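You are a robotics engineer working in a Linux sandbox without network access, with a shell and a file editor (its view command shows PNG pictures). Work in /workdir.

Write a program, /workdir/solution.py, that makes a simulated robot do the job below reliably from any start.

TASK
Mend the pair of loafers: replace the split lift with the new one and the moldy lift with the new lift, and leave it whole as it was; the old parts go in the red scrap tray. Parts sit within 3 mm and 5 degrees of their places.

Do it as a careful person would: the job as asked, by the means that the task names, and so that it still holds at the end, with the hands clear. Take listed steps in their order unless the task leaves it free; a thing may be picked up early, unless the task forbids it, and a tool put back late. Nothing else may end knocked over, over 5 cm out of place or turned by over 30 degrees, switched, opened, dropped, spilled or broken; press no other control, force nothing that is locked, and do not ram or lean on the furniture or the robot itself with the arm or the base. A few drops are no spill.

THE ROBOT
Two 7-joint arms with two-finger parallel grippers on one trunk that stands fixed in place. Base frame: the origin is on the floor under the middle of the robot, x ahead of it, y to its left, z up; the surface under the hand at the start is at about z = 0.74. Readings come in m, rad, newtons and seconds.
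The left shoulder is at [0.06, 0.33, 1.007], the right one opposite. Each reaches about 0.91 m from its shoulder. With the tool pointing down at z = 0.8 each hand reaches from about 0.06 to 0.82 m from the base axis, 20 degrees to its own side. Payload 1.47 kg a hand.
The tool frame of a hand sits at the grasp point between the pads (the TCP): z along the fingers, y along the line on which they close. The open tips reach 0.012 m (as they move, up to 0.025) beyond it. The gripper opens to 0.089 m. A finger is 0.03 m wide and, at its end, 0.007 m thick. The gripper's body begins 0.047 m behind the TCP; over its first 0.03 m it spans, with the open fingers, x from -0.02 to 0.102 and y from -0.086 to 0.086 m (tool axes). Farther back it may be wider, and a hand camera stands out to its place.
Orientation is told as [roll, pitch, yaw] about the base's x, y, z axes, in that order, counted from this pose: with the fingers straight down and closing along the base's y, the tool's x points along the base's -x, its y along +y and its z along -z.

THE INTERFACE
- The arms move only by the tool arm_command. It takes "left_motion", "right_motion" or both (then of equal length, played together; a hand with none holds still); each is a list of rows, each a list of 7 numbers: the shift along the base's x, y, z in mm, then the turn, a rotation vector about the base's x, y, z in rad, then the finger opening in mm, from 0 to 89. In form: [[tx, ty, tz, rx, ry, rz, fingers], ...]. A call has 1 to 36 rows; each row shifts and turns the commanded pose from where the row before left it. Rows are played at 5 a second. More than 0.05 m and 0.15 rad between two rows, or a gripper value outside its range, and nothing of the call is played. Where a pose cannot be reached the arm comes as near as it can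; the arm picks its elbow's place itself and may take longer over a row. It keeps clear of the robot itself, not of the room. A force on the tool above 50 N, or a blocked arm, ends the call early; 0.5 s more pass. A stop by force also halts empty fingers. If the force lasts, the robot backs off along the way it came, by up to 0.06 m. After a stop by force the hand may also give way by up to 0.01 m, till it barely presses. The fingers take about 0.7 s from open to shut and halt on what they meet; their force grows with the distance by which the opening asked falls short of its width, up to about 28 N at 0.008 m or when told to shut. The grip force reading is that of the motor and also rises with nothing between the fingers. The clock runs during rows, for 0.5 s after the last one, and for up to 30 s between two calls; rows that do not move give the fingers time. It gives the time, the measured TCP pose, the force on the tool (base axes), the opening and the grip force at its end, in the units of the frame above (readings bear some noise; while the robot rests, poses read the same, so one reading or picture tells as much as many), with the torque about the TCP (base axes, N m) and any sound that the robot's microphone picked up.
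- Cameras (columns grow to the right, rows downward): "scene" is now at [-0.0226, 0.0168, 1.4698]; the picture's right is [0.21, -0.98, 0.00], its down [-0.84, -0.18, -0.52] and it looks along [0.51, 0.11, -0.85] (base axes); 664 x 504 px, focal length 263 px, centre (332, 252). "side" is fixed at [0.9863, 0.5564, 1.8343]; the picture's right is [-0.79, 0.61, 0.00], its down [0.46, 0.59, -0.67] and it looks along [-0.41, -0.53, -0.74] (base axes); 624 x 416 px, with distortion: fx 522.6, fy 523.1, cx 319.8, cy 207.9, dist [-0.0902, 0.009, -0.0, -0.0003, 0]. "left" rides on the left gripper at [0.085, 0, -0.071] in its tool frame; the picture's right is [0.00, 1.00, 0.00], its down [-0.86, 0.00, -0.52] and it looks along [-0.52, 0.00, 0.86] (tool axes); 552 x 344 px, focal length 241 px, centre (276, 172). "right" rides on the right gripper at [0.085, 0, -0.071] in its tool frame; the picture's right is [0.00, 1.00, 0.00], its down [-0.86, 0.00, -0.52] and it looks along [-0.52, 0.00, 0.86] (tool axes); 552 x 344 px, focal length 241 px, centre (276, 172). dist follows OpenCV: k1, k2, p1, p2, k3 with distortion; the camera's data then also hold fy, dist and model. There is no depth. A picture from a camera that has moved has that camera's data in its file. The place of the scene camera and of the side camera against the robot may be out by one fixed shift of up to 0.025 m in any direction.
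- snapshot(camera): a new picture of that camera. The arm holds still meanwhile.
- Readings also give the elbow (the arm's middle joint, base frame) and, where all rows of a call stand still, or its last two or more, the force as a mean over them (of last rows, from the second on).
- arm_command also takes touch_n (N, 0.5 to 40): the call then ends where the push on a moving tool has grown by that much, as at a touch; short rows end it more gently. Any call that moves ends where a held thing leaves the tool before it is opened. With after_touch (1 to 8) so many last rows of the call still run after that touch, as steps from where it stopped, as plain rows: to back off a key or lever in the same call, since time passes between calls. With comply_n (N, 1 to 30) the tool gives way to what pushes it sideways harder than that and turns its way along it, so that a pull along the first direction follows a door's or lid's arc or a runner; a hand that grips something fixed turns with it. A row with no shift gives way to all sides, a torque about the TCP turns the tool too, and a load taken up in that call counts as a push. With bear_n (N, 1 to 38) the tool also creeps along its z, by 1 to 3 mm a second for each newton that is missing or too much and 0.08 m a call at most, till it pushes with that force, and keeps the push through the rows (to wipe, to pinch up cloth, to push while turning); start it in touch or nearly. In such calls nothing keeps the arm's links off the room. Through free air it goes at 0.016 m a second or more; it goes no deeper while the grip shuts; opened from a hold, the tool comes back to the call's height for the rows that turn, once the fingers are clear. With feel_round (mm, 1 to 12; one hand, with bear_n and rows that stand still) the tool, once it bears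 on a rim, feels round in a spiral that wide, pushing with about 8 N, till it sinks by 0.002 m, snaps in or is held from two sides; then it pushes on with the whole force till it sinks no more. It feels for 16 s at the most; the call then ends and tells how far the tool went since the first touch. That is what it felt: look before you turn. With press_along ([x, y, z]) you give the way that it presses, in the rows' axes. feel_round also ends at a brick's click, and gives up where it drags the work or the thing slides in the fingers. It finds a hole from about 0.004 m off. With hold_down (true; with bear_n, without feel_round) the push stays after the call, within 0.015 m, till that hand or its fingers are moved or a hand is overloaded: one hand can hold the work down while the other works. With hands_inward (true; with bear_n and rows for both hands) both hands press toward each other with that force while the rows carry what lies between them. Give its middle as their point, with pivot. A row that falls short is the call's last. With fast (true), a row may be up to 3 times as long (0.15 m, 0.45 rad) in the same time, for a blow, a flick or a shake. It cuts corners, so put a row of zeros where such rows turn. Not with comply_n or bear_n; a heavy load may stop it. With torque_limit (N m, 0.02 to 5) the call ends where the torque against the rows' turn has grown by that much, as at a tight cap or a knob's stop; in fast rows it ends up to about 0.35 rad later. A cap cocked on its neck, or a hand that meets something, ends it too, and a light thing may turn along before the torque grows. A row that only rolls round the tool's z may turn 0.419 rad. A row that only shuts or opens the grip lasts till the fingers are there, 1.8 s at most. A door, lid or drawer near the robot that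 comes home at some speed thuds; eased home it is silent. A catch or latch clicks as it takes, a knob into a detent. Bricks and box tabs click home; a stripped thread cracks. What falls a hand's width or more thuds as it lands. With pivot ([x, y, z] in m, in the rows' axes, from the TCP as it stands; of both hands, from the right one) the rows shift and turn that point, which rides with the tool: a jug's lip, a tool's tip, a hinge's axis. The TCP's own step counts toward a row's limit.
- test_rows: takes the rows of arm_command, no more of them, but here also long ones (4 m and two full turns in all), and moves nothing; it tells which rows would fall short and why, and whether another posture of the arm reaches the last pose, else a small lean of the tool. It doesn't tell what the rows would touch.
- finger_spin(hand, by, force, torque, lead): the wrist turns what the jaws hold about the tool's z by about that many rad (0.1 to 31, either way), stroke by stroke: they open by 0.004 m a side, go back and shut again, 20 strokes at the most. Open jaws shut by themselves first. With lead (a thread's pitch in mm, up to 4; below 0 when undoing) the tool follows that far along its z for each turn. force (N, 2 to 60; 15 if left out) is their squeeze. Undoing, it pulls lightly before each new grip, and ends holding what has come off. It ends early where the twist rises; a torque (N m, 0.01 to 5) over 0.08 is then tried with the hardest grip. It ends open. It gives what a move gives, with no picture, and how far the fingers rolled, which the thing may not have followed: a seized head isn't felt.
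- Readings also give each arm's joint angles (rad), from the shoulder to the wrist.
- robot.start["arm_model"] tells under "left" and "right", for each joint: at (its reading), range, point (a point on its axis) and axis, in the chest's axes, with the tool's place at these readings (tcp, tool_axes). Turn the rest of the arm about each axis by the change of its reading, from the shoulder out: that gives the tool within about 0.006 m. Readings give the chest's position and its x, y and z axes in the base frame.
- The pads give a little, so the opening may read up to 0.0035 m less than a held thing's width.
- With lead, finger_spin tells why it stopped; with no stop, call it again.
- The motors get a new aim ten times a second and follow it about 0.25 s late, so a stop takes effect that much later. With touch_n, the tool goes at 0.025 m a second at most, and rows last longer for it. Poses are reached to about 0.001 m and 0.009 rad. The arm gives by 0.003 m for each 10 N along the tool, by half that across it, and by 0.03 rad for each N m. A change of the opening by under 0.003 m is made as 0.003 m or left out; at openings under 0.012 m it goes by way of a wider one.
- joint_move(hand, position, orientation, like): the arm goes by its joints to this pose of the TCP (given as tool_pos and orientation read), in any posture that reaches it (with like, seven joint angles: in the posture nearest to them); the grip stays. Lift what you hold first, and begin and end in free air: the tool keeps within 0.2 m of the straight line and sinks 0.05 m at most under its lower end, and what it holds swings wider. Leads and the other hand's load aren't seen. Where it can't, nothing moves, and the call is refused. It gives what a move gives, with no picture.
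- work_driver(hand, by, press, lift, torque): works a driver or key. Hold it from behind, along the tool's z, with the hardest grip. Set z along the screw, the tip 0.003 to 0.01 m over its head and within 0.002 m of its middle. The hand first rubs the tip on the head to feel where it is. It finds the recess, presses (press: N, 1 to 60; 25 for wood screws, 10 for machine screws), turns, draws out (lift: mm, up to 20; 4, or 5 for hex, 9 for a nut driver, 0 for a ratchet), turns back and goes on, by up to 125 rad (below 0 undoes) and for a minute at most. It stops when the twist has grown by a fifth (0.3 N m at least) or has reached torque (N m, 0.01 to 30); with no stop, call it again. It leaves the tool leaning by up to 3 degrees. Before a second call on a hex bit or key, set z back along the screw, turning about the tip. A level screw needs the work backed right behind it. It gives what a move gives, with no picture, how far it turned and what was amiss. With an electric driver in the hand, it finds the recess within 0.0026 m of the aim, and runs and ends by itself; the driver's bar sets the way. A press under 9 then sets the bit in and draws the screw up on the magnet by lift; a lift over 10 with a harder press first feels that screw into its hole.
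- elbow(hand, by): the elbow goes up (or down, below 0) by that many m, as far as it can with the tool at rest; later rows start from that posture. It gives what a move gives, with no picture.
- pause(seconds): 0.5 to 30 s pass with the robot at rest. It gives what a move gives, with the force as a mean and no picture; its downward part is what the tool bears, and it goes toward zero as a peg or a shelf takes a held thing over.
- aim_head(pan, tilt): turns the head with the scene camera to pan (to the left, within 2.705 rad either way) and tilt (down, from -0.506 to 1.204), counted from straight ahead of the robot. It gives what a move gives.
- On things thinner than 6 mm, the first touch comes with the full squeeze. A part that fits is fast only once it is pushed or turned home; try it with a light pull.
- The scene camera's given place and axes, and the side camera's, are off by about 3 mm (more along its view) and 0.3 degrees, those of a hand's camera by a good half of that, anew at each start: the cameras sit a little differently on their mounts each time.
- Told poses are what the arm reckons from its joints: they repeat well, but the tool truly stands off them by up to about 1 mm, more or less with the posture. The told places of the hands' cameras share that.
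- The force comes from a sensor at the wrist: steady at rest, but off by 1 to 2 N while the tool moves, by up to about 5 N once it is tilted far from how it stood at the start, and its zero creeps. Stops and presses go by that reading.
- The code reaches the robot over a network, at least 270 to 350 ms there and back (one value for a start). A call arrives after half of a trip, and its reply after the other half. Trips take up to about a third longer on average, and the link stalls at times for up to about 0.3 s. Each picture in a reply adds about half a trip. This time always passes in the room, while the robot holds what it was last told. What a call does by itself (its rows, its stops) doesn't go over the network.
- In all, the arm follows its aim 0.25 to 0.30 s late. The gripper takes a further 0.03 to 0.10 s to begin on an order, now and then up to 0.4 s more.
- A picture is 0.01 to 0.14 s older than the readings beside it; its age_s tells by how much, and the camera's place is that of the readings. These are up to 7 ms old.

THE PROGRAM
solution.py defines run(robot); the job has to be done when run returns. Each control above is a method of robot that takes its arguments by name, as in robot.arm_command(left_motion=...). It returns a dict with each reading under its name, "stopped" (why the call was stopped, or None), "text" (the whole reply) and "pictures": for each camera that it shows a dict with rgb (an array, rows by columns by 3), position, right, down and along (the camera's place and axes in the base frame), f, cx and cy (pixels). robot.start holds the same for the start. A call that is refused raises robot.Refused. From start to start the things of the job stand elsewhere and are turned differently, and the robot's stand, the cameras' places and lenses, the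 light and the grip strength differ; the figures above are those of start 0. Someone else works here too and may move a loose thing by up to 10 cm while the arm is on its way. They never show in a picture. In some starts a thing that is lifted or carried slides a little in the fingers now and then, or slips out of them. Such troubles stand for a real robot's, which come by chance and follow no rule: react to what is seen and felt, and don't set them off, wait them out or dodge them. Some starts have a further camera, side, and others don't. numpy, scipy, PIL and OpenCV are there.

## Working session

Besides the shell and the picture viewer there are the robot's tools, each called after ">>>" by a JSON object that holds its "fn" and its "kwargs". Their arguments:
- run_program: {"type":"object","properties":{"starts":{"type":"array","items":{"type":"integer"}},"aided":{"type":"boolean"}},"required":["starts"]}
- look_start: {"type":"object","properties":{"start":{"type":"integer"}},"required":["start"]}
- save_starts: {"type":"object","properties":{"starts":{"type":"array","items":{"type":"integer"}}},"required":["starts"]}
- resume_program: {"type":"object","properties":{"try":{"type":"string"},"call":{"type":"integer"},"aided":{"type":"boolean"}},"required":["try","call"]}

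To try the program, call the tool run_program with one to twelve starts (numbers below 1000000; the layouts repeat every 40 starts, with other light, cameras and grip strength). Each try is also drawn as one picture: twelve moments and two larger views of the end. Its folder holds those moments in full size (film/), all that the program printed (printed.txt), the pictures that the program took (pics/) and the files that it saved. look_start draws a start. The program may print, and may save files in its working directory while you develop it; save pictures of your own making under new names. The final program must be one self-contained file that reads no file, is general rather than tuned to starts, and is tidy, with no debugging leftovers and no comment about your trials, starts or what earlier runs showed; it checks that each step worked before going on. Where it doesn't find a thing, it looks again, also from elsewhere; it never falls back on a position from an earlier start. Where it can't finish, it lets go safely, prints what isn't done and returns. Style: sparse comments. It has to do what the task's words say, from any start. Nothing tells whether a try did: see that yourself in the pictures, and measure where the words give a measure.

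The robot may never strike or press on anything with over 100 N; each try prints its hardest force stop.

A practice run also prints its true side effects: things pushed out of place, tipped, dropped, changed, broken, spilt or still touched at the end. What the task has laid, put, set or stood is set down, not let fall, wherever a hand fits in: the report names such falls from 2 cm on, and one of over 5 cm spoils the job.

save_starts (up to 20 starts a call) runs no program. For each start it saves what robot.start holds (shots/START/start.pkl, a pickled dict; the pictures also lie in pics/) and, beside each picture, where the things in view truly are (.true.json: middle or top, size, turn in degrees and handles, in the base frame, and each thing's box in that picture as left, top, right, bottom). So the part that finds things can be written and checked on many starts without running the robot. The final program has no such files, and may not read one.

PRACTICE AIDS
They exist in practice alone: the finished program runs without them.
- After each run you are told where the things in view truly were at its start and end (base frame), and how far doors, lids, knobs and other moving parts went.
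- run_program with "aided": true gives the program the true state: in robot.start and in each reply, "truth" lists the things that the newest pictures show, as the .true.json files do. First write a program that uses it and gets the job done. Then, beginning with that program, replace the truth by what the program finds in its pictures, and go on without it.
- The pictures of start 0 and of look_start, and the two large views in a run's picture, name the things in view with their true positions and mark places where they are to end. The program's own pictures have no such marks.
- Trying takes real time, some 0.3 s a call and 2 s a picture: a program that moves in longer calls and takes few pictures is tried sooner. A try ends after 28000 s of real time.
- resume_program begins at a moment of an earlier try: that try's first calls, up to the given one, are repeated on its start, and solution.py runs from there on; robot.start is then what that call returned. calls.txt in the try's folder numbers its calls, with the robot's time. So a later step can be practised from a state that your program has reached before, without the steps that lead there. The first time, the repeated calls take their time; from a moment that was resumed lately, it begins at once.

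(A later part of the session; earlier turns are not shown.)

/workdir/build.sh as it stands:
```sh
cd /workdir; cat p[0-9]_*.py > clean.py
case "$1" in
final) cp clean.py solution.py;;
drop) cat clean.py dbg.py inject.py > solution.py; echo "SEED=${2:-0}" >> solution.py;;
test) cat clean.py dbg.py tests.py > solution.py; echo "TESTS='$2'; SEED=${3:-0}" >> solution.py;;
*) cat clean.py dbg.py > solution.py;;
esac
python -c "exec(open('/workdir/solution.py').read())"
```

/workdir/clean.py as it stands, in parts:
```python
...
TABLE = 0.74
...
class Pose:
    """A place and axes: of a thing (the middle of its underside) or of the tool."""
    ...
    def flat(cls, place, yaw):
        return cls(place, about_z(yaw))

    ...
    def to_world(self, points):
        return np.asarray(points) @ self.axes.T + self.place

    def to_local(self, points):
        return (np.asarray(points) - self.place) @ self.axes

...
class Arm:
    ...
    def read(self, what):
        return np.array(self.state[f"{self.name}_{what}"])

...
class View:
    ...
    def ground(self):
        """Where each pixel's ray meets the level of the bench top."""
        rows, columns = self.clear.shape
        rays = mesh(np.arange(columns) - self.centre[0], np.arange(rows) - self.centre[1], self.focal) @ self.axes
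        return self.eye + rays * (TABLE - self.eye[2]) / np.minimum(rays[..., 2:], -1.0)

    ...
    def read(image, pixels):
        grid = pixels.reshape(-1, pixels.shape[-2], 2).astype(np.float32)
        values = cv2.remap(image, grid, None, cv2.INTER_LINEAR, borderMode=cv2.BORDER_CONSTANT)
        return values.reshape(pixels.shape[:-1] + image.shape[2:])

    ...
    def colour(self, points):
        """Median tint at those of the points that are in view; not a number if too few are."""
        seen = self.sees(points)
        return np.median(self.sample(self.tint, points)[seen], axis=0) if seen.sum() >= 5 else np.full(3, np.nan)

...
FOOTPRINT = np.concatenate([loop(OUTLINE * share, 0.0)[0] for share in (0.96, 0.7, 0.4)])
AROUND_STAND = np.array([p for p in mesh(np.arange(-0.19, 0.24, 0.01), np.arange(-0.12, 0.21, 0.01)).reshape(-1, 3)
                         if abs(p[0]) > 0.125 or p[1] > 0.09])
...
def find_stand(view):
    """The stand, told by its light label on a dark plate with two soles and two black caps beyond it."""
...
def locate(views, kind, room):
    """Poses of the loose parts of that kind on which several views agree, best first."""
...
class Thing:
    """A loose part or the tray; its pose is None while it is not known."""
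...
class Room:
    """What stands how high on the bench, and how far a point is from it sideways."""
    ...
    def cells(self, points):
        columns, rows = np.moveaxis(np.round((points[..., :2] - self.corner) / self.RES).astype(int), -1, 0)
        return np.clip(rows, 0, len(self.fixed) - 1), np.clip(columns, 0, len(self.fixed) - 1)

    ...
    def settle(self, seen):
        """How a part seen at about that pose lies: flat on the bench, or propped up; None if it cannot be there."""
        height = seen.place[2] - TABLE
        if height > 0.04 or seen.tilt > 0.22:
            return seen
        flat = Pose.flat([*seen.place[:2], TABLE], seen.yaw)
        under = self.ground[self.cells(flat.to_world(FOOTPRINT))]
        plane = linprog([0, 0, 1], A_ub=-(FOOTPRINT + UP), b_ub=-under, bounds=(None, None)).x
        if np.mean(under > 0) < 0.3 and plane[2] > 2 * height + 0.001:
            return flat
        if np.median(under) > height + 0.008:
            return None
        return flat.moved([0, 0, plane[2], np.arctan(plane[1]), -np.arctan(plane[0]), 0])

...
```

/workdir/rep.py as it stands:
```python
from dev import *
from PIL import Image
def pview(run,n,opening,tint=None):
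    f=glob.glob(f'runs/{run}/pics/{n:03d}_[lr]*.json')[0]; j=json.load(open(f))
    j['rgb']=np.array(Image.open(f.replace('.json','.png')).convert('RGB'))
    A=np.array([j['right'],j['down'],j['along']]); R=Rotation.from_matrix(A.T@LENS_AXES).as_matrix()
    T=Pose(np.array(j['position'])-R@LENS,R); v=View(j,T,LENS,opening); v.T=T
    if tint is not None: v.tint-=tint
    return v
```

```bash
cd /workdir && python ev.py 036_start800 | cut -c1-120; python ev.py 036_start810 | cut -c1-120; grep -n -B14 -A3 "slipped" runs/036_start800/trace.txt | cut -c1-200 | head -50; grep -n -B14 -A3 "slipped" runs/036_start810/trace.txt | cut -c1-200 | head -50
```

```text
find_heels()  [t27 pic7]
   >> 62.2 pop None [69,-3,161] 0.052 [ 0.  -0.3 -0.3]
take_off()  [t62 pic9]
park()  [t81 pic10]
take_off()  [t96 pic12]
park()  [t113 pic13]
take_off()  [t130 pic15]
scrap()  [t148 pic17]
pick_up((new lift@[-145,-31,0],new lift@[184,100,0]),)  [t170 pic20]
   >> jump failed a part slipped out of the left hand
   >> jump 1.6 dq 0.01 err 0.0 stopped (left hand): the held thing left the tool; the commanded pose is now the measured
park !! a part slipped out of the left hand [t174 pic20]
      * new lift [151 122   4] tilt 0
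      * brown lift [189   5   4] tilt 0
      * heel cap [ 68 133   5] tilt 0
      * split lift [-136  160    8] tilt 0
recover()  [t205 pic28]
pick_up((new lift@[-145,-31,0],new lift@[149,123,0]),)  [t235 pic31]
put_on()  [t250 pic33]
pick_up((brown lift@[188,3,0]),)  [t272 pic36]
put_on()  [t286 pic38]
pick_up((heel cap@[69,131,0]),)  [t307 pic41]
put_on()  [t321 pic43]
   >> 333.7 snap None [68,-4,150] 0.0 [-4.5  4.3 22.2]
press()  [t335 pic43]
   >> 350.7 pop None [-68,-4,161] 0.052 [ 0.3 -0.1 -0.3]
take_off()  [t351 pic45]
park()  [t369 pic46]
take_off()  [t385 pic48]
park()  [t406 pic49]
take_off()  [t428 pic51]
scrap()  [t445 pic53]
pick_up((new lift@[-141,-33,0]),)  [t470 pic56]
park()  [t490 pic57]
pick_up((new lift@[106,171,0]),)  [t510 pic60]
put_on()  [t526 pic62]
pick_up((brown lift@[-164,52,0]),)  [t552 pic65]
put_on()  [t570 pic67]
pick_up((heel cap@[29,148,0]),)  [t591 pic70]
put_on()  [t604 pic72]
   >> 615.3 snap None [-67,-4,150] 0.0 [-3.4  4.4 21.3]
press()  [t617 pic72]
find_heels()  [t27 pic7]
   >> 59.2 pop None [70,3,161] 0.052 [-0.1 -0.3 -0.6]
take_off()  [t59 pic9]
park()  [t76 pic10]
take_off()  [t91 pic12]
park()  [t109 pic13]
take_off()  [t125 pic15]
   >> jump failed a part slipped out of the left hand
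   >> jump 1.9 dq 0.44 err 0.0 stopped (left hand): the held thing left the tool; the commanded pose is now the measured
scrap !! a part slipped out of the left hand [t128 pic15]
   >> jump failed Refused it found no way there; nothing moved
   >> jump 0.0 dq 0.62 err 0.0011 None None [70,3,286]
   >> jump failed Refused it found no way there; nothing moved
      * brown lift [ 52 202   4] tilt 0
      * heel cap [140 177   5] tilt 0
      * split lift [-47  89  14] tilt 20
recover()  [t164 pic23]
pick_up((split lift@[-47,90,10]),)  [t192 pic26]
   >> jump failed Refused it found no way there; nothing moved
   >> jump 0.0 dq 1.32 err 0.0005 None None [-133,156,286]
   >> jump failed Refused it found no way there; nothing moved
   >> jump 0.0 dq 0.45 err 0.0007 None None [-152,-29,313]
scrap()  [t242 pic35]
pick_up((new lift@[66,124,0],new lift@[165,104,0]),)  [t260 pic38]
put_on()  [t273 pic40]
pick_up((brown lift@[52,204,0]),)  [t296 pic43]
put_on()  [t310 pic45]
pick_up((heel cap@[140,179,0]),)  [t334 pic48]
put_on()  [t347 pic50]
   >> 360.2 snap None [69,3,150] 0.0 [-5.1  3.5 24.2]
press()  [t362 pic50]
   >> 375.3 pop None [-66,2,161] 0.052 [ 0.   0.1 -0.5]
take_off()  [t375 pic52]
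park()  [t397 pic53]
take_off()  [t416 pic55]
park()  [t428 pic56]
park()  [t435 pic57]
park()  [t448 pic58]
take_off()  [t468 pic60]
scrap()  [t485 pic62]
pick_up((new lift@[65,126,0]),)  [t502 pic65]
park()  [t516 pic66]
pick_up((new lift@[72,132,0]),)  [t538 pic69]
put_on()  [t557 pic71]
pick_up((brown lift@[12,195,0]),)  [t583 pic74]
put_on()  [t601 pic76]
pick_up((heel cap@[-172,19,0]),)  [t628 pic79]
put_on()  [t645 pic81]
   >> 655.2 snap None [-66,3,150] 0.0 [-3.4  3.7 15.8]
press()  [t657 pic81]
33- set_down(P(0.3238,0.1218,0.7440;-0.1),0.0050) -> 0.0022  [t147 pic16]
34- lies_in_tray(P(0.3238,0.1218,0.7440;-0.1)) -> True (np.float32(0.0), np.float32(1.0)) [t148 pic17]
35-scrap() -> None  [t148 pic17]
36- plan_grip((new lift@P(0.3147,-0.0688,0.7400;-120.4),new lift@P(0.6395,0.0622,0.7400;-126.9)),HP(0.5283,-0.0399,0.8380;0.2)) -> (new lift@P(0.6395,0.0622,0.7400;-126.9),left,G(135,0.00),0.0000)  [t
37-  refine(new lift,P(0.6395,0.0622,0.7400;-126.9),0.0050,0.0050) -> (0.5775,P(0.6436,0.0632,0.7400;-127.0))  [t157 pic18]
38- find_again(new lift@P(0.6436,0.0632,0.7400;-127.0)) -> 0.0043  [t157 pic18]
39- lower(0.7922,5) -> -0.0002 [0.3 0.2 0.2] [t162 pic18]
40-  refine(new lift,P(0.6436,0.0632,0.7400;-127.0),0.0050,0.0050) -> (0.7921,P(0.6430,0.0636,0.7400;-126.6))  [t162 pic19]
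41- find_again(new lift@P(0.6430,0.0636,0.7400;-126.6)) -> 0.0010  [t162 pic19]
42- lower(0.7622,5) -> -0.0002 [0.3 0.1 0.2] [t166 pic19]
43-  refine(new lift,P(0.6430,0.0636,0.7400;-126.6),0.0060,0.0060,0.9000) -> (0.7505,P(0.6436,0.0633,0.7400;-126.5))  [t168 pic20]
44- close(new lift@P(0.6430,0.0636,0.7400;-126.6),G(135,0.00)) -> True  [t168 pic20]
45-pick_up((new lift@P(0.3147,-0.0688,0.7400;-120.4),new lift@P(0.6430,0.0636,0.7400;-126.6)),HP(0.5283,-0.0399,0.8380;0.2)) -> None  [t170 pic20]
46- plan_place(.,.,.,0.0120,P(0.0000,0.0000,0.0000;-0.0),(left,G(-90,0.00))) -> P(0.6233,0.0711,0.7400;-119.8)  [t170 pic20]
47:   >> jump failed Trouble a part slipped out of the left hand
48-   >> jump 1.6 dq 0.01 err 0.0 stopped (left hand): the held thing left the tool; the commanded pose is now the measured one None P(0.6206,0.0761,0.8433;15.1)
49:park !! Trouble a part slipped out of the left hand [t174 pic20]
50-  refine(new lift,P(0.5283,-0.0399,0.8380;0.2)) -> (0.0000,P(0.5290,-0.0378,0.8380;4.2))  [t186 pic21]
51- sits_on(HP(0.5283,-0.0399,0.8380;0.2),new lift,.) -> False  [t186 pic21]
52-  refine(new lift,P(0.3147,-0.0688,0.7400;-120.4)) -> (0.9238,P(0.3165,-0.0723,0.7400;-120.5))  [t205 pic28]
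18-  calibrate(.,brown lift,P(0.5278,-0.0844,0.8470;-0.1)) -> None [-0.01 -0.93  1.89] [t88 pic12]
19-  refine(brown lift,P(0.5278,-0.0844,0.8470;-0.1),0.0000,0.0060,0.0600) -> (0.7205,P(0.5278,-0.0859,0.8470;-0.4))  [t88 pic12]
20- close(brown lift@P(0.5278,-0.0844,0.8470;-0.1),G(-90,0.00)) -> True  [t88 pic12]
21-take_off(HP(0.5278,-0.0859,0.8380;-0.1)) -> None  [t91 pic12]
22- plan_place(.,.,.,0.0120,P(0.0000,0.0000,0.0000;-0.0),(left,G(-90,0.00))) -> P(0.5105,0.1142,0.7400;-0.1)  [t91 pic12]
23-  lower(0.7629,3.5000) -> 0.0030 [ 0.1 -0.3 -0.1] [t106 pic13]
24- set_down(P(0.5105,0.1142,0.7400;-0.1),0.0120,0.0400) -> 0.0030  [t109 pic13]
25-park(HP(0.5278,-0.0859,0.8380;-0.1)) -> None  [t109 pic13]
26- kind_of_lift(P(0.5278,-0.0859,0.8380;-0.1)) -> split lift  [t116 pic14]
27- lower(0.8627,6) -> 0.0001 [ 0.3  0.1 -0.2] [t120 pic14]
28-  refine(split lift,P(0.5281,-0.0859,0.8380;-0.1),0.0000,0.0060,0.0600) -> (0.4759,P(0.5281,-0.0863,0.8380;-0.4))  [t122 pic15]
29- close(split lift@P(0.5278,-0.0859,0.8380;-0.1),G(-90,0.00)) -> True  [t122 pic15]
30-take_off(HP(0.5280,-0.0861,0.8380;-0.1)) -> None  [t125 pic15]
31- plan_place(.,.,0.0000,0.0050) -> P(0.3253,0.0701,0.7440;-0.1)  [t125 pic15]
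32:   >> jump failed Trouble a part slipped out of the left hand
33-   >> jump 1.9 dq 0.44 err 0.0 stopped (left hand): the held thing left the tool; the commanded pose is now the measured one thud P(0.4135,-0.0035,0.9339;-90.2)
34:scrap !! Trouble a part slipped out of the left hand [t128 pic15]
35-  refine(split lift,P(0.5280,-0.0861,0.8380;-0.1)) -> (0.2593,P(0.5284,-0.0838,0.8380;5.5))  [t135 pic16]
36- sits_on(HP(0.5280,-0.0861,0.8380;-0.1),split lift,.) -> False  [t135 pic16]
37-   >> jump failed Refused it found no way there; nothing moved
```

```bash
cd /workdir && cat > r800.py <<'E'
from rep import *
R='035_start800'
v0=pview(R,5,.089); S=find_stand(v0); print(S.place,S.yaw); tint=v0.colour(S.to_world(AROUND_STAND))
V=[pview(R,n,.089,tint) for n in (7,10,12,14,17,19,22)]
tray=Thing('tray',max([f for f in map(find_tray,V) if f],key=lambda f:f[0])[1]); room=Room(S,V,[tray])
for p in locate(V,'new lift',room):
    s=room.settle(p); print(p.place.round(4),round(p.tilt,3),np.degrees(p.yaw).round(),'->',s and (s.place.round(4),round(s.tilt,3)), 'under',np.mean(room.ground[room.cells(Pose.flat([*p.place[:2],TABLE],p.yaw).to_world(FOOTPRINT))]>0))
for n in (28,31,288,292):
    T=pview(R,n,.07).T; print(n,T.place.round(4),np.degrees(T.yaw).round(),round(T.lean,2))
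ims=[Image.open(glob.glob(f'runs/{R}/pics/{n:03d}_l*.png')[0]) for n in (28,31,288,292)]
W=Image.new('RGB',(1104,688))
for i,im in enumerate(ims): W.paste(im,((i%2)*552,(i//2)*344))
W.save('/tmp/a800.png')
E
python r800.py; sed -n 20,36p runs/035_start800/calls.txt | tr '\n' ';'
```

```text
[ 0.45784711 -0.03565651  0.74      ] 0.0031507839862688876
[ 0.3139 -0.0677  0.7465] 0.222 -121.0 -> (array([ 0.3139, -0.0677,  0.7465]), np.float64(0.222)) under 0.0
[0.6383 0.0636 0.741 ] 0.04 -127.0 -> (array([0.6383, 0.0636, 0.74  ]), np.float64(0.0)) under 0.0
28 [ 0.3081 -0.0682  0.8522] -1.0 -0.21
31 [ 0.3076 -0.0693  0.8013] 2.0 -0.21
288 [ 0.3086 -0.0608  0.8491] 3.0 -0.18
292 [ 0.3081 -0.0595  0.7995] 4.0 -0.18
20 58.4 s joint_move;21 60.9 s arm_command;22 61.2 s snapshot;23 62.7 s arm_command;24 65.9 s arm_command;25 66.2 s snapshot;26 67.7 s arm_command;27 70.0 s arm_command;28 71.9 s arm_command;29 74.1 s arm_command;30 75.9 s arm_command;31 78.1 s arm_command;32 83.7 s joint_move;33 84.0 s snapshot;34 85.5 s arm_command;35 87.6 s arm_command;36 89.7 s arm_command;
```

View /tmp/a800.png

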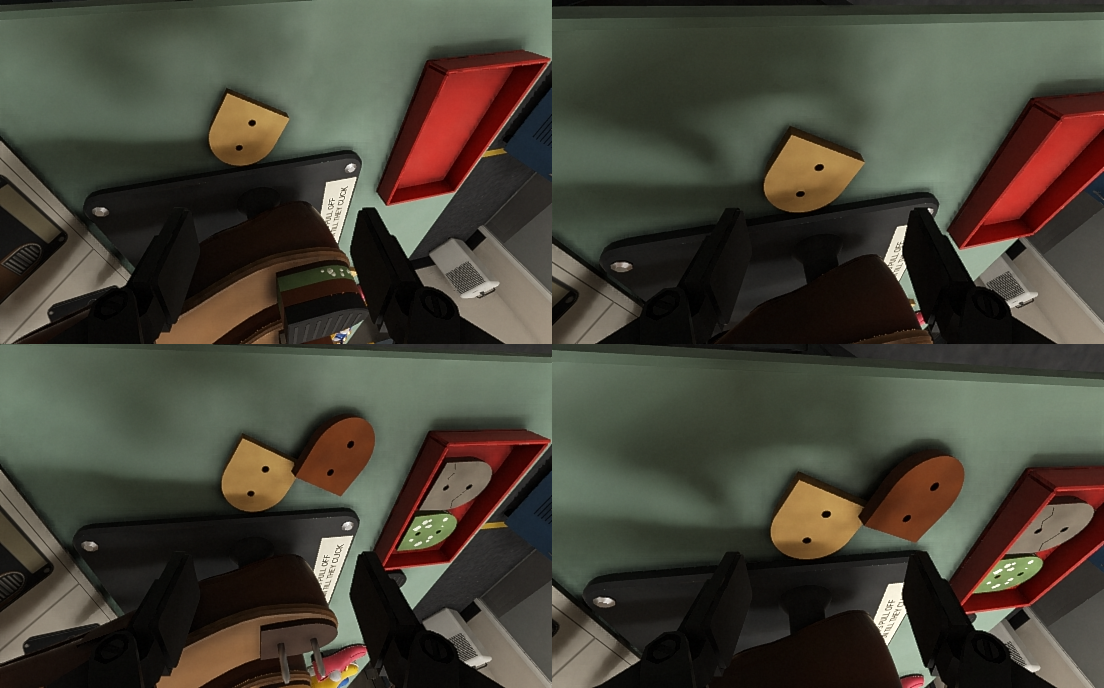

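```bash
cd /workdir && cat > tilts.py <<'E'
from rep import *
import os
cv2.setNumThreads(1)
runs=[r.split('/')[1] for r in sorted(glob.glob('runs/0*_start*')) if r.split('/')[1][:3] in('028','029','030','032','035','034','025')]
for R in runs[int(sys.argv[1])::2]:
    ns=[int(os.path.basename(p)[:3]) for p in sorted(glob.glob(f'runs/{R}/pics/*_left.png'))][1:]
    for k in range(3):
        v0=pview(R,ns[k],.089); S=find_stand(v0)
        if S: break
    if not S: continue
    tint=v0.colour(S.to_world(AROUND_STAND)); V=[pview(R,n,.089,tint) for n in ns[k+1:k+8]]
    tr=[f for f in map(find_tray,V) if f]
    if not tr: continue
    room=Room(S,V,[Thing('tray',max(tr,key=lambda f:f[0])[1])])
    for p in locate(V,'new lift',room)[:2]:
        s=room.settle(p); print(R,np.round(1000*S.to_local(p.place)).astype(int).tolist(),'tilt',round(p.tilt,3),'flat' if s and Thing('x',s).on_bench else 'NOTFLAT',flush=True)
E
(OMP_NUM_THREADS=1 timeout 560 python tilts.py 0 > /tmp/t0.txt 2>&1 &); OMP_NUM_THREADS=1 timeout 560 python tilts.py 1 > /tmp/t1.txt 2>&1; sleep 5; cat /tmp/t0.txt /tmp/t1.txt | wc -l; cat /tmp/t0.txt /tmp/t1.txt | sort -k6 -n -r | head -14; grep -c NOTFLAT /tmp/t0.txt /tmp/t1.txt; grep NOTFLAT /tmp/t0.txt /tmp/t1.txt
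```

```text
122
035_start800 [-144, -32, 7] tilt 0.222 NOTFLAT
032_start758 [156, 136, 6] tilt 0.206 flat
029_start38 [157, 136, 5] tilt 0.199 flat
030_start82 [187, 136, 4] tilt 0.196 flat
032_start732 [-146, 15, 5] tilt 0.195 flat
030_start85 [194, 157, 0] tilt 0.194 flat
028_start124 [-147, -65, 5] tilt 0.193 flat
028_start128 [203, 73, 0] tilt 0.188 flat
034_start46 [178, 161, 1] tilt 0.181 flat
029_start32 [190, 154, 3] tilt 0.181 flat
028_start131 [177, 150, 3] tilt 0.178 flat
032_start725 [193, 158, 1] tilt 0.177 flat
028_start139 [163, 143, 4] tilt 0.176 flat
032_start750 [149, -60, 2] tilt 0.174 flat
/tmp/t0.txt:0
/tmp/t1.txt:1
/tmp/t1.txt:035_start800 [-144, -32, 7] tilt 0.222 NOTFLAT
```

```bash
cd /workdir && python - <<'E'
def sub(f,a,b):
    s=open(f).read(); assert s.count(a)==1,(f,a,s.count(a)); open(f,'w').write(s.replace(a,b))
sub('p6_room.py','''        height = seen.place[2] - TABLE
        if height > 0.04 or seen.tilt > 0.22:
            return seen
        flat = Pose.flat([*seen.place[:2], TABLE], seen.yaw)
        under = self.ground[self.cells(flat.to_world(FOOTPRINT))]
''','''        height, flat = seen.place[2] - TABLE, Pose.flat([*seen.place[:2], TABLE], seen.yaw)
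        under = self.ground[self.cells(flat.to_world(FOOTPRINT))]
        if height > 0.04 or seen.tilt > (0.22 if np.mean(under > 0) > 0.05 else 0.32):
            return seen
''')
E
python r800.py | head -3; sh build.sh final && cmp solution.py clean.py && diff bak/035/solution.py solution.py; awk 'length>120' solution.py; grep -n "open(\|pickle\|truth" solution.py
```

```text
[ 0.45784711 -0.03565651  0.74      ] 0.0031507839862688876
[ 0.3139 -0.0677  0.7465] 0.222 -121.0 -> (array([ 0.3139, -0.0677,  0.74  ]), np.float64(0.0)) under 0.0
[0.6383 0.0636 0.741 ] 0.04 -127.0 -> (array([0.6383, 0.0636, 0.74  ]), np.float64(0.0)) under 0.0
917,920c917
<         height = seen.place[2] - TABLE
<         if height > 0.04 or seen.tilt > 0.22:
<             return seen
<         flat = Pose.flat([*seen.place[:2], TABLE], seen.yaw)
---
>         height, flat = seen.place[2] - TABLE, Pose.flat([*seen.place[:2], TABLE], seen.yaw)
921a919,920
>         if height > 0.04 or seen.tilt > (0.22 if np.mean(under > 0) > 0.05 else 0.32):
>             return seen
1124a1124,1127
>     def seek_lost(self):
>         if not all(part.pose for part in self.loose):
>             self.survey()
> 
1193,1194c1196
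<         if not any(part.pose for part in parts):
<             self.survey()
---
>         self.seek_lost()
1438a1441
>         self.seek_lost()
```

>>> {"fn": "run_program", "kwargs": {"starts": [818,819,820,822,823,825,826,827,840,850,874,885], "aided": false}}

```text
start 818: the program ran to its end; ended at 569 s after 315 calls; force stops 0; side effects: none; picture: runs/037_start818/film.png
truly, at the start (base frame, m): new lift middle [0.656, 0.046, 0.744], turned 76.0 degrees; brown lift middle [0.528, -0.038, 0.851], turned -180.0 degrees; new lift middle [0.314, -0.042, 0.744], turned -68.0 degrees; brown lift middle [0.392, -0.038, 0.851], turned -180.0 degrees; black heel cap middle [0.528, -0.038, 0.861], turned -180.0 degrees; black heel cap middle [0.392, -0.038, 0.861], turned -180.0 degrees; split lift middle [0.528, -0.038, 0.842], turned -180.0 degrees; moldy lift middle [0.392, -0.038, 0.842], turned -180.0 degrees; red scrap tray top [0.458, 0.126, 0.744], turned 145.0 degrees; red scrap tray middle [0.458, 0.126, 0.752], turned 145.0 degrees; leaflet middle [0.499, -0.372, 0.873], turned -179.0 degrees
truly, at the end (base frame, m): new lift middle [0.528, -0.038, 0.842], turned -180.0 degrees; brown lift middle [0.528, -0.038, 0.851], turned -180.0 degrees; new lift middle [0.392, -0.038, 0.842], turned 180.0 degrees; brown lift middle [0.392, -0.038, 0.851], turned -180.0 degrees; black heel cap middle [0.528, -0.038, 0.861], turned 180.0 degrees; black heel cap middle [0.392, -0.038, 0.861], turned -179.0 degrees; split lift middle [0.478, 0.111, 0.748], turned 145.0 degrees; moldy lift middle [0.429, 0.141, 0.748], turned -34.0 degrees; red scrap tray top [0.457, 0.127, 0.744], turned 145.0 degrees; red scrap tray middle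 [0.457, 0.127, 0.752], turned 145.0 degrees; leaflet middle [0.499, -0.372, 0.873], turned -179.0 degrees; sign mast middle [0.765, -0.1, 0.834], turned 0.0 degrees; medium post middle [0.745, -0.025, 0.778], turned -180.0 degrees
Setback: the heel cap does not sit on its heel.
Both loafers are mended and the old lifts are in the tray.

start 819: the program ran to its end; ended at 929 s after 479 calls; force stops 0; side effects: none; picture: runs/037_start819/film.png
truly, at the start (base frame, m): new lift middle [0.674, 0.106, 0.744], turned 161.0 degrees; brown lift middle [0.578, -0.038, 0.851], turned -180.0 degrees; new lift middle [0.555, 0.079, 0.744], turned -13.0 degrees; brown lift middle [0.442, -0.038, 0.851], turned -180.0 degrees; black heel cap middle [0.578, -0.038, 0.861], turned -180.0 degrees; black heel cap middle [0.442, -0.038, 0.861], turned -180.0 degrees; split lift middle [0.578, -0.038, 0.842], turned -180.0 degrees; moldy lift middle [0.442, -0.038, 0.842], turned -180.0 degrees; red scrap tray top [0.4, 0.12, 0.744], turned -180.0 degrees; red scrap tray middle [0.4, 0.12, 0.752], turned -180.0 degrees; leaflet middle [0.608, -0.37, 0.873], turned -179.0 degrees
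truly, at the end (base frame, m): new lift middle [0.578, -0.038, 0.842], turned -180.0 degrees; brown lift middle [0.578, -0.038, 0.851], turned 180.0 degrees; new lift middle [0.442, -0.038, 0.842], turned 180.0 degrees; brown lift middle [0.442, -0.038, 0.851], turned 180.0 degrees; black heel cap middle [0.578, -0.038, 0.861], turned 180.0 degrees; black heel cap middle [0.442, -0.038, 0.861], turned -180.0 degrees; split lift middle [0.376, 0.121, 0.748], turned -179.0 degrees; moldy lift middle [0.433, 0.123, 0.748], turned -179.0 degrees; red scrap tray top [0.402, 0.12, 0.744], turned -180.0 degrees; red scrap tray middle [0.402, 0.12, 0.752], turned -180.0 degrees; leaflet middle [0.608, -0.37, 0.873], turned -179.0 degrees; medium post middle [0.795, -0.025, 0.778], turned -180.0 degrees
Setback: a part slipped out of the left hand.
Setback: something is in the way of the heel cap.
Setback: a part slipped out of the left hand.
Both loafers are mended and the old lifts are in the tray.

start 820: the program ran to its end; ended at 594 s after 326 calls; force stops 0; side effects: none; picture: runs/037_start820/film.png
truly, at the start (base frame, m): new lift middle [0.605, -0.131, 0.744], turned -86.0 degrees; brown lift middle [0.528, -0.088, 0.851], turned 180.0 degrees; new lift middle [0.512, 0.052, 0.744], turned 156.0 degrees; brown lift middle [0.392, -0.088, 0.851], turned 180.0 degrees; black heel cap middle [0.528, -0.088, 0.861], turned 180.0 degrees; black heel cap middle [0.392, -0.088, 0.861], turned 180.0 degrees; split lift middle [0.528, -0.088, 0.842], turned 180.0 degrees; moldy lift middle [0.392, -0.088, 0.842], turned 180.0 degrees; red scrap tray top [0.35, 0.07, 0.744], turned -180.0 degrees; red scrap tray middle [0.35, 0.07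, 0.752], turned -180.0 degrees; leaflet middle [0.502, -0.393, 0.873], turned -177.0 degrees
truly, at the end (base frame, m): new lift middle [0.392, -0.088, 0.842], turned 180.0 degrees; brown lift middle [0.528, -0.088, 0.851], turned 180.0 degrees; new lift middle [0.528, -0.088, 0.842], turned 180.0 degrees; brown lift middle [0.392, -0.088, 0.851], turned 180.0 degrees; black heel cap middle [0.528, -0.088, 0.861], turned -180.0 degrees; black heel cap middle [0.392, -0.088, 0.861], turned 180.0 degrees; split lift middle [0.376, 0.074, 0.748], turned -180.0 degrees; moldy lift middle [0.318, 0.073, 0.748], turned 180.0 degrees; red scrap tray top [0.349, 0.07, 0.744], turned 180.0 degrees; red scrap tray middle [0.349, 0.07, 0.752], turned 180.0 degrees; leaflet middle [0.502, -0.393, 0.873], turned -177.0 degrees; sign mast middle [0.765, -0.15, 0.834], turned 0.0 degrees; medium post middle [0.745, -0.075, 0.778], turned -180.0 degrees
Both loafers are mended and the old lifts are in the tray.

start 822: the program ran to its end; ended at 588 s after 321 calls; force stops 0; side effects: none; picture: runs/037_start822/film.png
truly, at the start (base frame, m): new lift middle [0.702, 0.078, 0.744], turned -58.0 degrees; brown lift middle [0.578, -0.038, 0.851], turned -180.0 degrees; new lift middle [0.355, 0.008, 0.744], turned -141.0 degrees; brown lift middle [0.442, -0.038, 0.851], turned -180.0 degrees; black heel cap middle [0.578, -0.038, 0.861], turned -180.0 degrees; black heel cap middle [0.442, -0.038, 0.861], turned -180.0 degrees; split lift middle [0.578, -0.038, 0.842], turned -180.0 degrees; moldy lift middle [0.442, -0.038, 0.842], turned -180.0 degrees; red scrap tray top [0.473, 0.133, 0.744], turned 21.0 degrees; red scrap tray middle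 [0.473, 0.133, 0.752], turned 21.0 degrees; leaflet middle [0.527, -0.352, 0.873], turned -176.0 degrees
truly, at the end (base frame, m): new lift middle [0.578, -0.038, 0.842], turned 180.0 degrees; brown lift middle [0.578, -0.038, 0.851], turned 180.0 degrees; new lift middle [0.442, -0.038, 0.842], turned 180.0 degrees; brown lift middle [0.442, -0.038, 0.851], turned 180.0 degrees; black heel cap middle [0.578, -0.038, 0.861], turned -180.0 degrees; black heel cap middle [0.442, -0.038, 0.861], turned 180.0 degrees; split lift middle [0.497, 0.141, 0.748], turned -159.0 degrees; moldy lift middle [0.443, 0.12, 0.748], turned -158.0 degrees; red scrap tray top [0.472, 0.133, 0.744], turned 21.0 degrees; red scrap tray middle [0.472, 0.133, 0.752], turned 21.0 degrees; leaflet middle [0.527, -0.352, 0.873], turned -176.0 degrees; sign mast middle [0.815, -0.1, 0.834], turned 0.0 degrees; medium post middle [0.795, -0.025, 0.778], turned -180.0 degrees
Setback: the brown lift is not where it was.
Both loafers are mended and the old lifts are in the tray.

start 823: the program ran to its end; ended at 647 s after 361 calls; force stops 0; side effects: none; picture: runs/037_start823/film.png
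truly, at the start (base frame, m): new lift middle [0.693, 0.166, 0.744], turned -66.0 degrees; brown lift middle [0.648, 0.028, 0.851], turned -135.0 degrees; new lift middle [0.541, 0.089, 0.744], turned 106.0 degrees; brown lift middle [0.552, -0.068, 0.851], turned -135.0 degrees; black heel cap middle [0.648, 0.028, 0.861], turned -135.0 degrees; black heel cap middle [0.552, -0.068, 0.861], turned -135.0 degrees; split lift middle [0.648, 0.028, 0.842], turned -135.0 degrees; moldy lift middle [0.552, -0.068, 0.842], turned -135.0 degrees; red scrap tray top [0.477, -0.119, 0.744], turned -44.0 degrees; red scrap tray middle [0.477, -0.119, 0.752], turned -44.0 degrees; leaflet middle [0.834, -0.176, 0.873], turned -134.0 degrees
truly, at the end (base frame, m): new lift middle [0.648, 0.028, 0.842], turned -135.0 degrees; brown lift middle [0.648, 0.028, 0.851], turned -135.0 degrees; new lift middle [0.552, -0.068, 0.842], turned -136.0 degrees; brown lift middle [0.552, -0.068, 0.851], turned -136.0 degrees; black heel cap middle [0.648, 0.028, 0.861], turned -136.0 degrees; black heel cap middle [0.552, -0.068, 0.861], turned -135.0 degrees; split lift middle [0.46, -0.104, 0.748], turned 134.0 degrees; moldy lift middle [0.5, -0.142, 0.748], turned -44.0 degrees; red scrap tray top [0.479, -0.121, 0.744], turned -44.0 degrees; red scrap tray middle [0.479, -0.121, 0.752], turned -44.0 degrees; leaflet middle [0.834, -0.176, 0.873], turned -134.0 degrees; sign mast middle [0.859, 0.152, 0.834], turned 45.0 degrees; medium post middle [0.792, 0.191, 0.778], turned -135.0 degrees
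Setback: the moldy lift does not go into the tray.
Both loafers are mended and the old lifts are in the tray.

start 825: the program ran to its end; ended at 615 s after 342 calls; force stops 0; side effects: none; picture: runs/037_start825/film.png
truly, at the start (base frame, m): new lift middle [0.519, 0.079, 0.744], turned -58.0 degrees; brown lift middle [0.528, -0.038, 0.851], turned 180.0 degrees; new lift middle [0.308, -0.014, 0.744], turned 31.0 degrees; brown lift middle [0.392, -0.038, 0.851], turned 180.0 degrees; black heel cap middle [0.528, -0.038, 0.861], turned 180.0 degrees; black heel cap middle [0.392, -0.038, 0.861], turned 180.0 degrees; split lift middle [0.528, -0.038, 0.842], turned 180.0 degrees; moldy lift middle [0.392, -0.038, 0.842], turned 180.0 degrees; red scrap tray top [0.35, 0.12, 0.744], turned -180.0 degrees; red scrap tray middle [0.35, 0.12, 0.752], turned -180.0 degrees; leaflet middle [0.528, -0.318, 0.873], turned -171.0 degrees
truly, at the end (base frame, m): new lift middle [0.528, -0.038, 0.842], turned -180.0 degrees; brown lift middle [0.528, -0.038, 0.851], turned 180.0 degrees; new lift middle [0.392, -0.038, 0.842], turned -180.0 degrees; brown lift middle [0.392, -0.038, 0.851], turned 179.0 degrees; black heel cap middle [0.528, -0.038, 0.861], turned -180.0 degrees; black heel cap middle [0.392, -0.038, 0.861], turned 180.0 degrees; split lift middle [0.322, 0.123, 0.748], turned -179.0 degrees; moldy lift middle [0.383, 0.124, 0.748], turned -178.0 degrees; red scrap tray top [0.352, 0.12, 0.744], turned -180.0 degrees; red scrap tray middle [0.352, 0.12, 0.752], turned -180.0 degrees; leaflet middle [0.528, -0.318, 0.873], turned -171.0 degrees; sign mast middle [0.765, -0.1, 0.834], turned 0.0 degrees; medium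 post middle [0.745, -0.025, 0.778], turned -180.0 degrees
Setback: the new lift is not where it was.
Both loafers are mended and the old lifts are in the tray.

start 826: the program ran to its end; ended at 814 s after 437 calls; force stops 0; side effects: none; picture: runs/037_start826/film.png
truly, at the start (base frame, m): new lift middle [0.76, -0.021, 0.744], turned 6.0 degrees; brown lift middle [0.628, -0.088, 0.851], turned -180.0 degrees; new lift middle [0.412, -0.185, 0.744], turned -56.0 degrees; brown lift middle [0.492, -0.088, 0.851], turned -180.0 degrees; black heel cap middle [0.628, -0.088, 0.861], turned -180.0 degrees; black heel cap middle [0.492, -0.088, 0.861], turned -180.0 degrees; split lift middle [0.628, -0.088, 0.842], turned -180.0 degrees; moldy lift middle [0.492, -0.088, 0.842], turned -180.0 degrees; red scrap tray top [0.45, 0.07, 0.744], turned -180.0 degrees; red scrap tray middle [0.45, 0.07, 0.752], turned -180.0 degrees
truly, at the end (base frame, m): new lift middle [0.628, -0.087, 0.842], turned 180.0 degrees; brown lift middle [0.628, -0.088, 0.851], turned -180.0 degrees; new lift middle [0.492, -0.088, 0.842], turned 180.0 degrees; brown lift middle [0.492, -0.088, 0.851], turned -180.0 degrees; black heel cap middle [0.628, -0.088, 0.861], turned -180.0 degrees; black heel cap middle [0.492, -0.088, 0.861], turned -179.0 degrees; split lift middle [0.427, 0.075, 0.748], turned -180.0 degrees; moldy lift middle [0.484, 0.07, 0.748], turned -179.0 degrees; red scrap tray top [0.453, 0.07, 0.744], turned -180.0 degrees; red scrap tray middle [0.453, 0.07, 0.752], turned -180.0 degrees; leaflet middle [0.634, -0.369, 0.873], turned 179.0 degrees; sign mast middle [0.865, -0.15, 0.834], turned 0.0 degrees; medium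 post middle [0.845, -0.075, 0.778], turned -180.0 degrees
Setback: a part slipped out of the right hand.
Setback: a part slipped out of the left hand.
Both loafers are mended and the old lifts are in the tray.

start 827: the program ran to its end; ended at 570 s after 325 calls; force stops 0; side effects: none; picture: runs/037_start827/film.png
truly, at the start (base frame, m): new lift middle [0.637, -0.085, 0.744], turned 135.0 degrees; brown lift middle [0.528, -0.038, 0.851], turned 180.0 degrees; new lift middle [0.569, 0.137, 0.744], turned 13.0 degrees; brown lift middle [0.392, -0.038, 0.851], turned 180.0 degrees; black heel cap middle [0.528, -0.038, 0.861], turned 180.0 degrees; black heel cap middle [0.392, -0.038, 0.861], turned 180.0 degrees; split lift middle [0.528, -0.038, 0.842], turned 180.0 degrees; moldy lift middle [0.392, -0.038, 0.842], turned 180.0 degrees; red scrap tray top [0.35, 0.12, 0.744], turned -180.0 degrees; leaflet middle [0.505, -0.324, 0.873], turned -171.0 degrees; red scrap tray middle [0.35, 0.12, 0.752], turned -180.0 degrees; sign mast middle [0.765, -0.1, 0.834], turned 0.0 degrees
truly, at the end (base frame, m): new lift middle [0.392, -0.038, 0.842], turned 179.0 degrees; brown lift middle [0.528, -0.038, 0.851], turned 180.0 degrees; new lift middle [0.528, -0.038, 0.842], turned 179.0 degrees; brown lift middle [0.392, -0.038, 0.851], turned 180.0 degrees; black heel cap middle [0.528, -0.038, 0.861], turned -180.0 degrees; black heel cap middle [0.392, -0.038, 0.861], turned -180.0 degrees; split lift middle [0.324, 0.123, 0.748], turned 179.0 degrees; moldy lift middle [0.381, 0.124, 0.748], turned -179.0 degrees; red scrap tray top [0.351, 0.12, 0.744], turned -180.0 degrees; red scrap tray middle [0.351, 0.12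, 0.752], turned -180.0 degrees; leaflet middle [0.505, -0.324, 0.873], turned -171.0 degrees; sign mast middle [0.765, -0.1, 0.834], turned 0.0 degrees; medium post middle [0.745, -0.025, 0.778], turned -180.0 degrees
Setback: the brown lift is not where it was.
Both loafers are mended and the old lifts are in the tray.

start 840: the program ran to its end; ended at 582 s after 314 calls; force stops 0; side effects: none; picture: runs/037_start840/film.png
truly, at the start (base frame, m): new lift middle [0.641, 0.063, 0.744], turned 53.0 degrees; brown lift middle [0.528, -0.038, 0.851], turned 180.0 degrees; new lift middle [0.316, -0.071, 0.744], turned 59.0 degrees; brown lift middle [0.392, -0.038, 0.851], turned 180.0 degrees; black heel cap middle [0.528, -0.038, 0.861], turned 180.0 degrees; black heel cap middle [0.392, -0.038, 0.861], turned 180.0 degrees; split lift middle [0.528, -0.038, 0.842], turned 180.0 degrees; moldy lift middle [0.392, -0.038, 0.842], turned 180.0 degrees; red scrap tray top [0.35, 0.12, 0.744], turned -180.0 degrees; red scrap tray middle [0.35, 0.12, 0.752], turned -180.0 degrees; leaflet middle [0.482, -0.319, 0.873], turned 180.0 degrees; pink baby loafer middle [0.736, 0.105, 0.765], turned -176.0 degrees
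truly, at the end (base frame, m): new lift middle [0.528, -0.038, 0.842], turned 180.0 degrees; brown lift middle [0.528, -0.038, 0.851], turned 180.0 degrees; new lift middle [0.392, -0.038, 0.842], turned 179.0 degrees; brown lift middle [0.392, -0.038, 0.851], turned 180.0 degrees; black heel cap middle [0.528, -0.038, 0.861], turned 179.0 degrees; black heel cap middle [0.392, -0.038, 0.861], turned 179.0 degrees; split lift middle [0.326, 0.116, 0.748], turned 180.0 degrees; moldy lift middle [0.384, 0.119, 0.748], turned -180.0 degrees; red scrap tray top [0.353, 0.12, 0.744], turned -180.0 degrees; red scrap tray middle [0.353, 0.12, 0.752], turned -180.0 degrees; leaflet middle [0.482, -0.319, 0.873], turned 180.0 degrees; sign mast middle [0.765, -0.1, 0.834], turned 0.0 degrees; medium post middle [0.745, -0.025, 0.778], turned -180.0 degrees
Both loafers are mended and the old lifts are in the tray.

start 850: the program ran to its end; ended at 586 s after 315 calls; force stops 0; side effects: none; picture: runs/037_start850/film.png
truly, at the start (base frame, m): new lift middle [0.625, 0.013, 0.744], turned -146.0 degrees; brown lift middle [0.528, -0.088, 0.851], turned -180.0 degrees; new lift middle [0.524, 0.034, 0.744], turned -15.0 degrees; brown lift middle [0.392, -0.088, 0.851], turned -180.0 degrees; black heel cap middle [0.528, -0.088, 0.861], turned -180.0 degrees; black heel cap middle [0.392, -0.088, 0.861], turned -180.0 degrees; split lift middle [0.528, -0.088, 0.842], turned -180.0 degrees; moldy lift middle [0.392, -0.088, 0.842], turned -180.0 degrees; red scrap tray top [0.35, 0.07, 0.744], turned -180.0 degrees; leaflet middle [0.459, -0.414, 0.873], turned 180.0 degrees; red scrap tray middle [0.35, 0.07, 0.752], turned -180.0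 degrees; sign mast middle [0.765, -0.15, 0.834], turned 0.0 degrees; medium post middle [0.745, -0.075, 0.778], turned -180.0 degrees
truly, at the end (base frame, m): new lift middle [0.528, -0.088, 0.842], turned -179.0 degrees; brown lift middle [0.529, -0.088, 0.851], turned 180.0 degrees; new lift middle [0.392, -0.088, 0.842], turned -179.0 degrees; brown lift middle [0.392, -0.088, 0.851], turned 180.0 degrees; black heel cap middle [0.528, -0.088, 0.861], turned -180.0 degrees; black heel cap middle [0.392, -0.088, 0.861], turned 180.0 degrees; split lift middle [0.327, 0.072, 0.748], turned -180.0 degrees; moldy lift middle [0.385, 0.07, 0.748], turned -179.0 degrees; red scrap tray top [0.354, 0.07, 0.744], turned -180.0 degrees; red scrap tray middle [0.354, 0.07, 0.752], turned -180.0 degrees; leaflet middle [0.459, -0.414, 0.873], turned 180.0 degrees; sign mast middle [0.765, -0.15, 0.834], turned 0.0 degrees; medium post middle [0.745, -0.075, 0.778], turned -180.0 degrees
Both loafers are mended and the old lifts are in the tray.

start 874: the program ran to its end; ended at 631 s after 350 calls; force stops 0; side effects: none; picture: runs/037_start874/film.png
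truly, at the start (base frame, m): new lift middle [0.768, -0.163, 0.744], turned -4.0 degrees; brown lift middle [0.628, -0.138, 0.851], turned -180.0 degrees; new lift middle [0.685, -0.025, 0.744], turned -14.0 degrees; brown lift middle [0.492, -0.138, 0.851], turned -180.0 degrees; black heel cap middle [0.628, -0.138, 0.861], turned -180.0 degrees; black heel cap middle [0.492, -0.138, 0.861], turned -180.0 degrees; split lift middle [0.628, -0.138, 0.842], turned -180.0 degrees; moldy lift middle [0.492, -0.138, 0.842], turned -180.0 degrees; red scrap tray top [0.45, 0.02, 0.744], turned -180.0 degrees; red scrap tray middle [0.45, 0.02, 0.752], turned -180.0 degrees; leaflet middle [0.585, -0.462, 0.873], turned 178.0 degrees
truly, at the end (base frame, m): new lift middle [0.493, -0.138, 0.842], turned 180.0 degrees; brown lift middle [0.628, -0.138, 0.851], turned 180.0 degrees; new lift middle [0.628, -0.138, 0.842], turned 180.0 degrees; brown lift middle [0.492, -0.138, 0.851], turned 180.0 degrees; black heel cap middle [0.628, -0.138, 0.861], turned 180.0 degrees; black heel cap middle [0.492, -0.138, 0.861], turned 180.0 degrees; split lift middle [0.426, 0.021, 0.748], turned -179.0 degrees; moldy lift middle [0.483, 0.019, 0.748], turned -180.0 degrees; red scrap tray top [0.452, 0.019, 0.744], turned -179.0 degrees; red scrap tray middle [0.452, 0.019, 0.752], turned -179.0 degrees; leaflet middle [0.585, -0.462, 0.873], turned 178.0 degrees; sign mast middle [0.865, -0.2, 0.834], turned 0.0 degrees; medium post middle [0.845, -0.125, 0.778], turned -180.0 degrees
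Both loafers are mended and the old lifts are in the tray.

start 885: the program ran to its end; ended at 575 s after 327 calls; force stops 0; side effects: none; picture: runs/037_start885/film.png
truly, at the start (base frame, m): new lift middle [0.706, -0.029, 0.744], turned 72.0 degrees; brown lift middle [0.578, -0.188, 0.851], turned -180.0 degrees; new lift middle [0.718, -0.197, 0.744], turned 176.0 degrees; brown lift middle [0.442, -0.188, 0.851], turned -180.0 degrees; black heel cap middle [0.578, -0.188, 0.861], turned -180.0 degrees; black heel cap middle [0.442, -0.188, 0.861], turned -180.0 degrees; split lift middle [0.578, -0.188, 0.842], turned -180.0 degrees; moldy lift middle [0.442, -0.188, 0.842], turned -180.0 degrees; red scrap tray top [0.482, -0.027, 0.744], turned 178.0 degrees; leaflet middle [0.548, -0.5, 0.873], turned -174.0 degrees; red scrap tray middle [0.482, -0.027, 0.752], turned 178.0 degrees
truly, at the end (base frame, m): new lift middle [0.578, -0.187, 0.842], turned 180.0 degrees; brown lift middle [0.579, -0.188, 0.851], turned 180.0 degrees; new lift middle [0.443, -0.188, 0.842], turned -180.0 degrees; brown lift middle [0.442, -0.188, 0.851], turned 180.0 degrees; black heel cap middle [0.578, -0.188, 0.861], turned 180.0 degrees; black heel cap middle [0.442, -0.188, 0.861], turned 180.0 degrees; split lift middle [0.458, -0.023, 0.748], turned 178.0 degrees; moldy lift middle [0.515, -0.025, 0.748], turned 179.0 degrees; red scrap tray top [0.484, -0.027, 0.744], turned 178.0 degrees; red scrap tray middle [0.484, -0.027, 0.752], turned 178.0 degrees; leaflet middle [0.548, -0.5, 0.873], turned -174.0 degrees; sign mast middle [0.815, -0.25, 0.834], turned 0.0 degrees; medium post middle [0.795, -0.175, 0.778], turned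 -180.0 degrees
Both loafers are mended and the old lifts are in the tray.
```

```bash
cd /workdir && mkdir -p bak/037 && cp p[0-9]_*.py solution.py bak/037/ && cmp solution.py runs/037_start818/solution.py && echo identical && python3 - <<'E'
from PIL import Image, ImageDraw
import glob,os
W=Image.new('RGB',(4*460,3*287))
for i,s in enumerate((818,819,820,822,823,825,826,827,840,850,874,885)):
    p=sorted(glob.glob(f'runs/037_start{s}/pics/*.png'))[-1]
    im=Image.open(p).resize((460,287)).point(lambda v:int(255*(v/255)**.65)); ImageDraw.Draw(im).text((3,2),f'{s} '+os.path.basename(p),fill=(255,255,0)); W.paste(im,((i%4)*460,(i//4)*287))
W.save('/tmp/ends.png')
for s in (818,819,823,826):
    ps=[p for p in sorted(glob.glob(f'runs/037_start{s}/pics/*.png')) if not os.path.basename(p).startswith('000')][8:]
    W=Image.new('RGB',(10*200,((len(ps)+9)//10)*125))
    for i,p in enumerate(ps):
        im=Image.open(p).resize((200,125)).point(lambda v:int(255*(v/255)**.75)); ImageDraw.Draw(im).text((3,2),os.path.basename(p)[:5],fill=(255,255,0)); W.paste(im,((i%10)*200,(i//10)*125))
    W.save(f'/tmp/m{s}.png')
E
```

```text
identical
```

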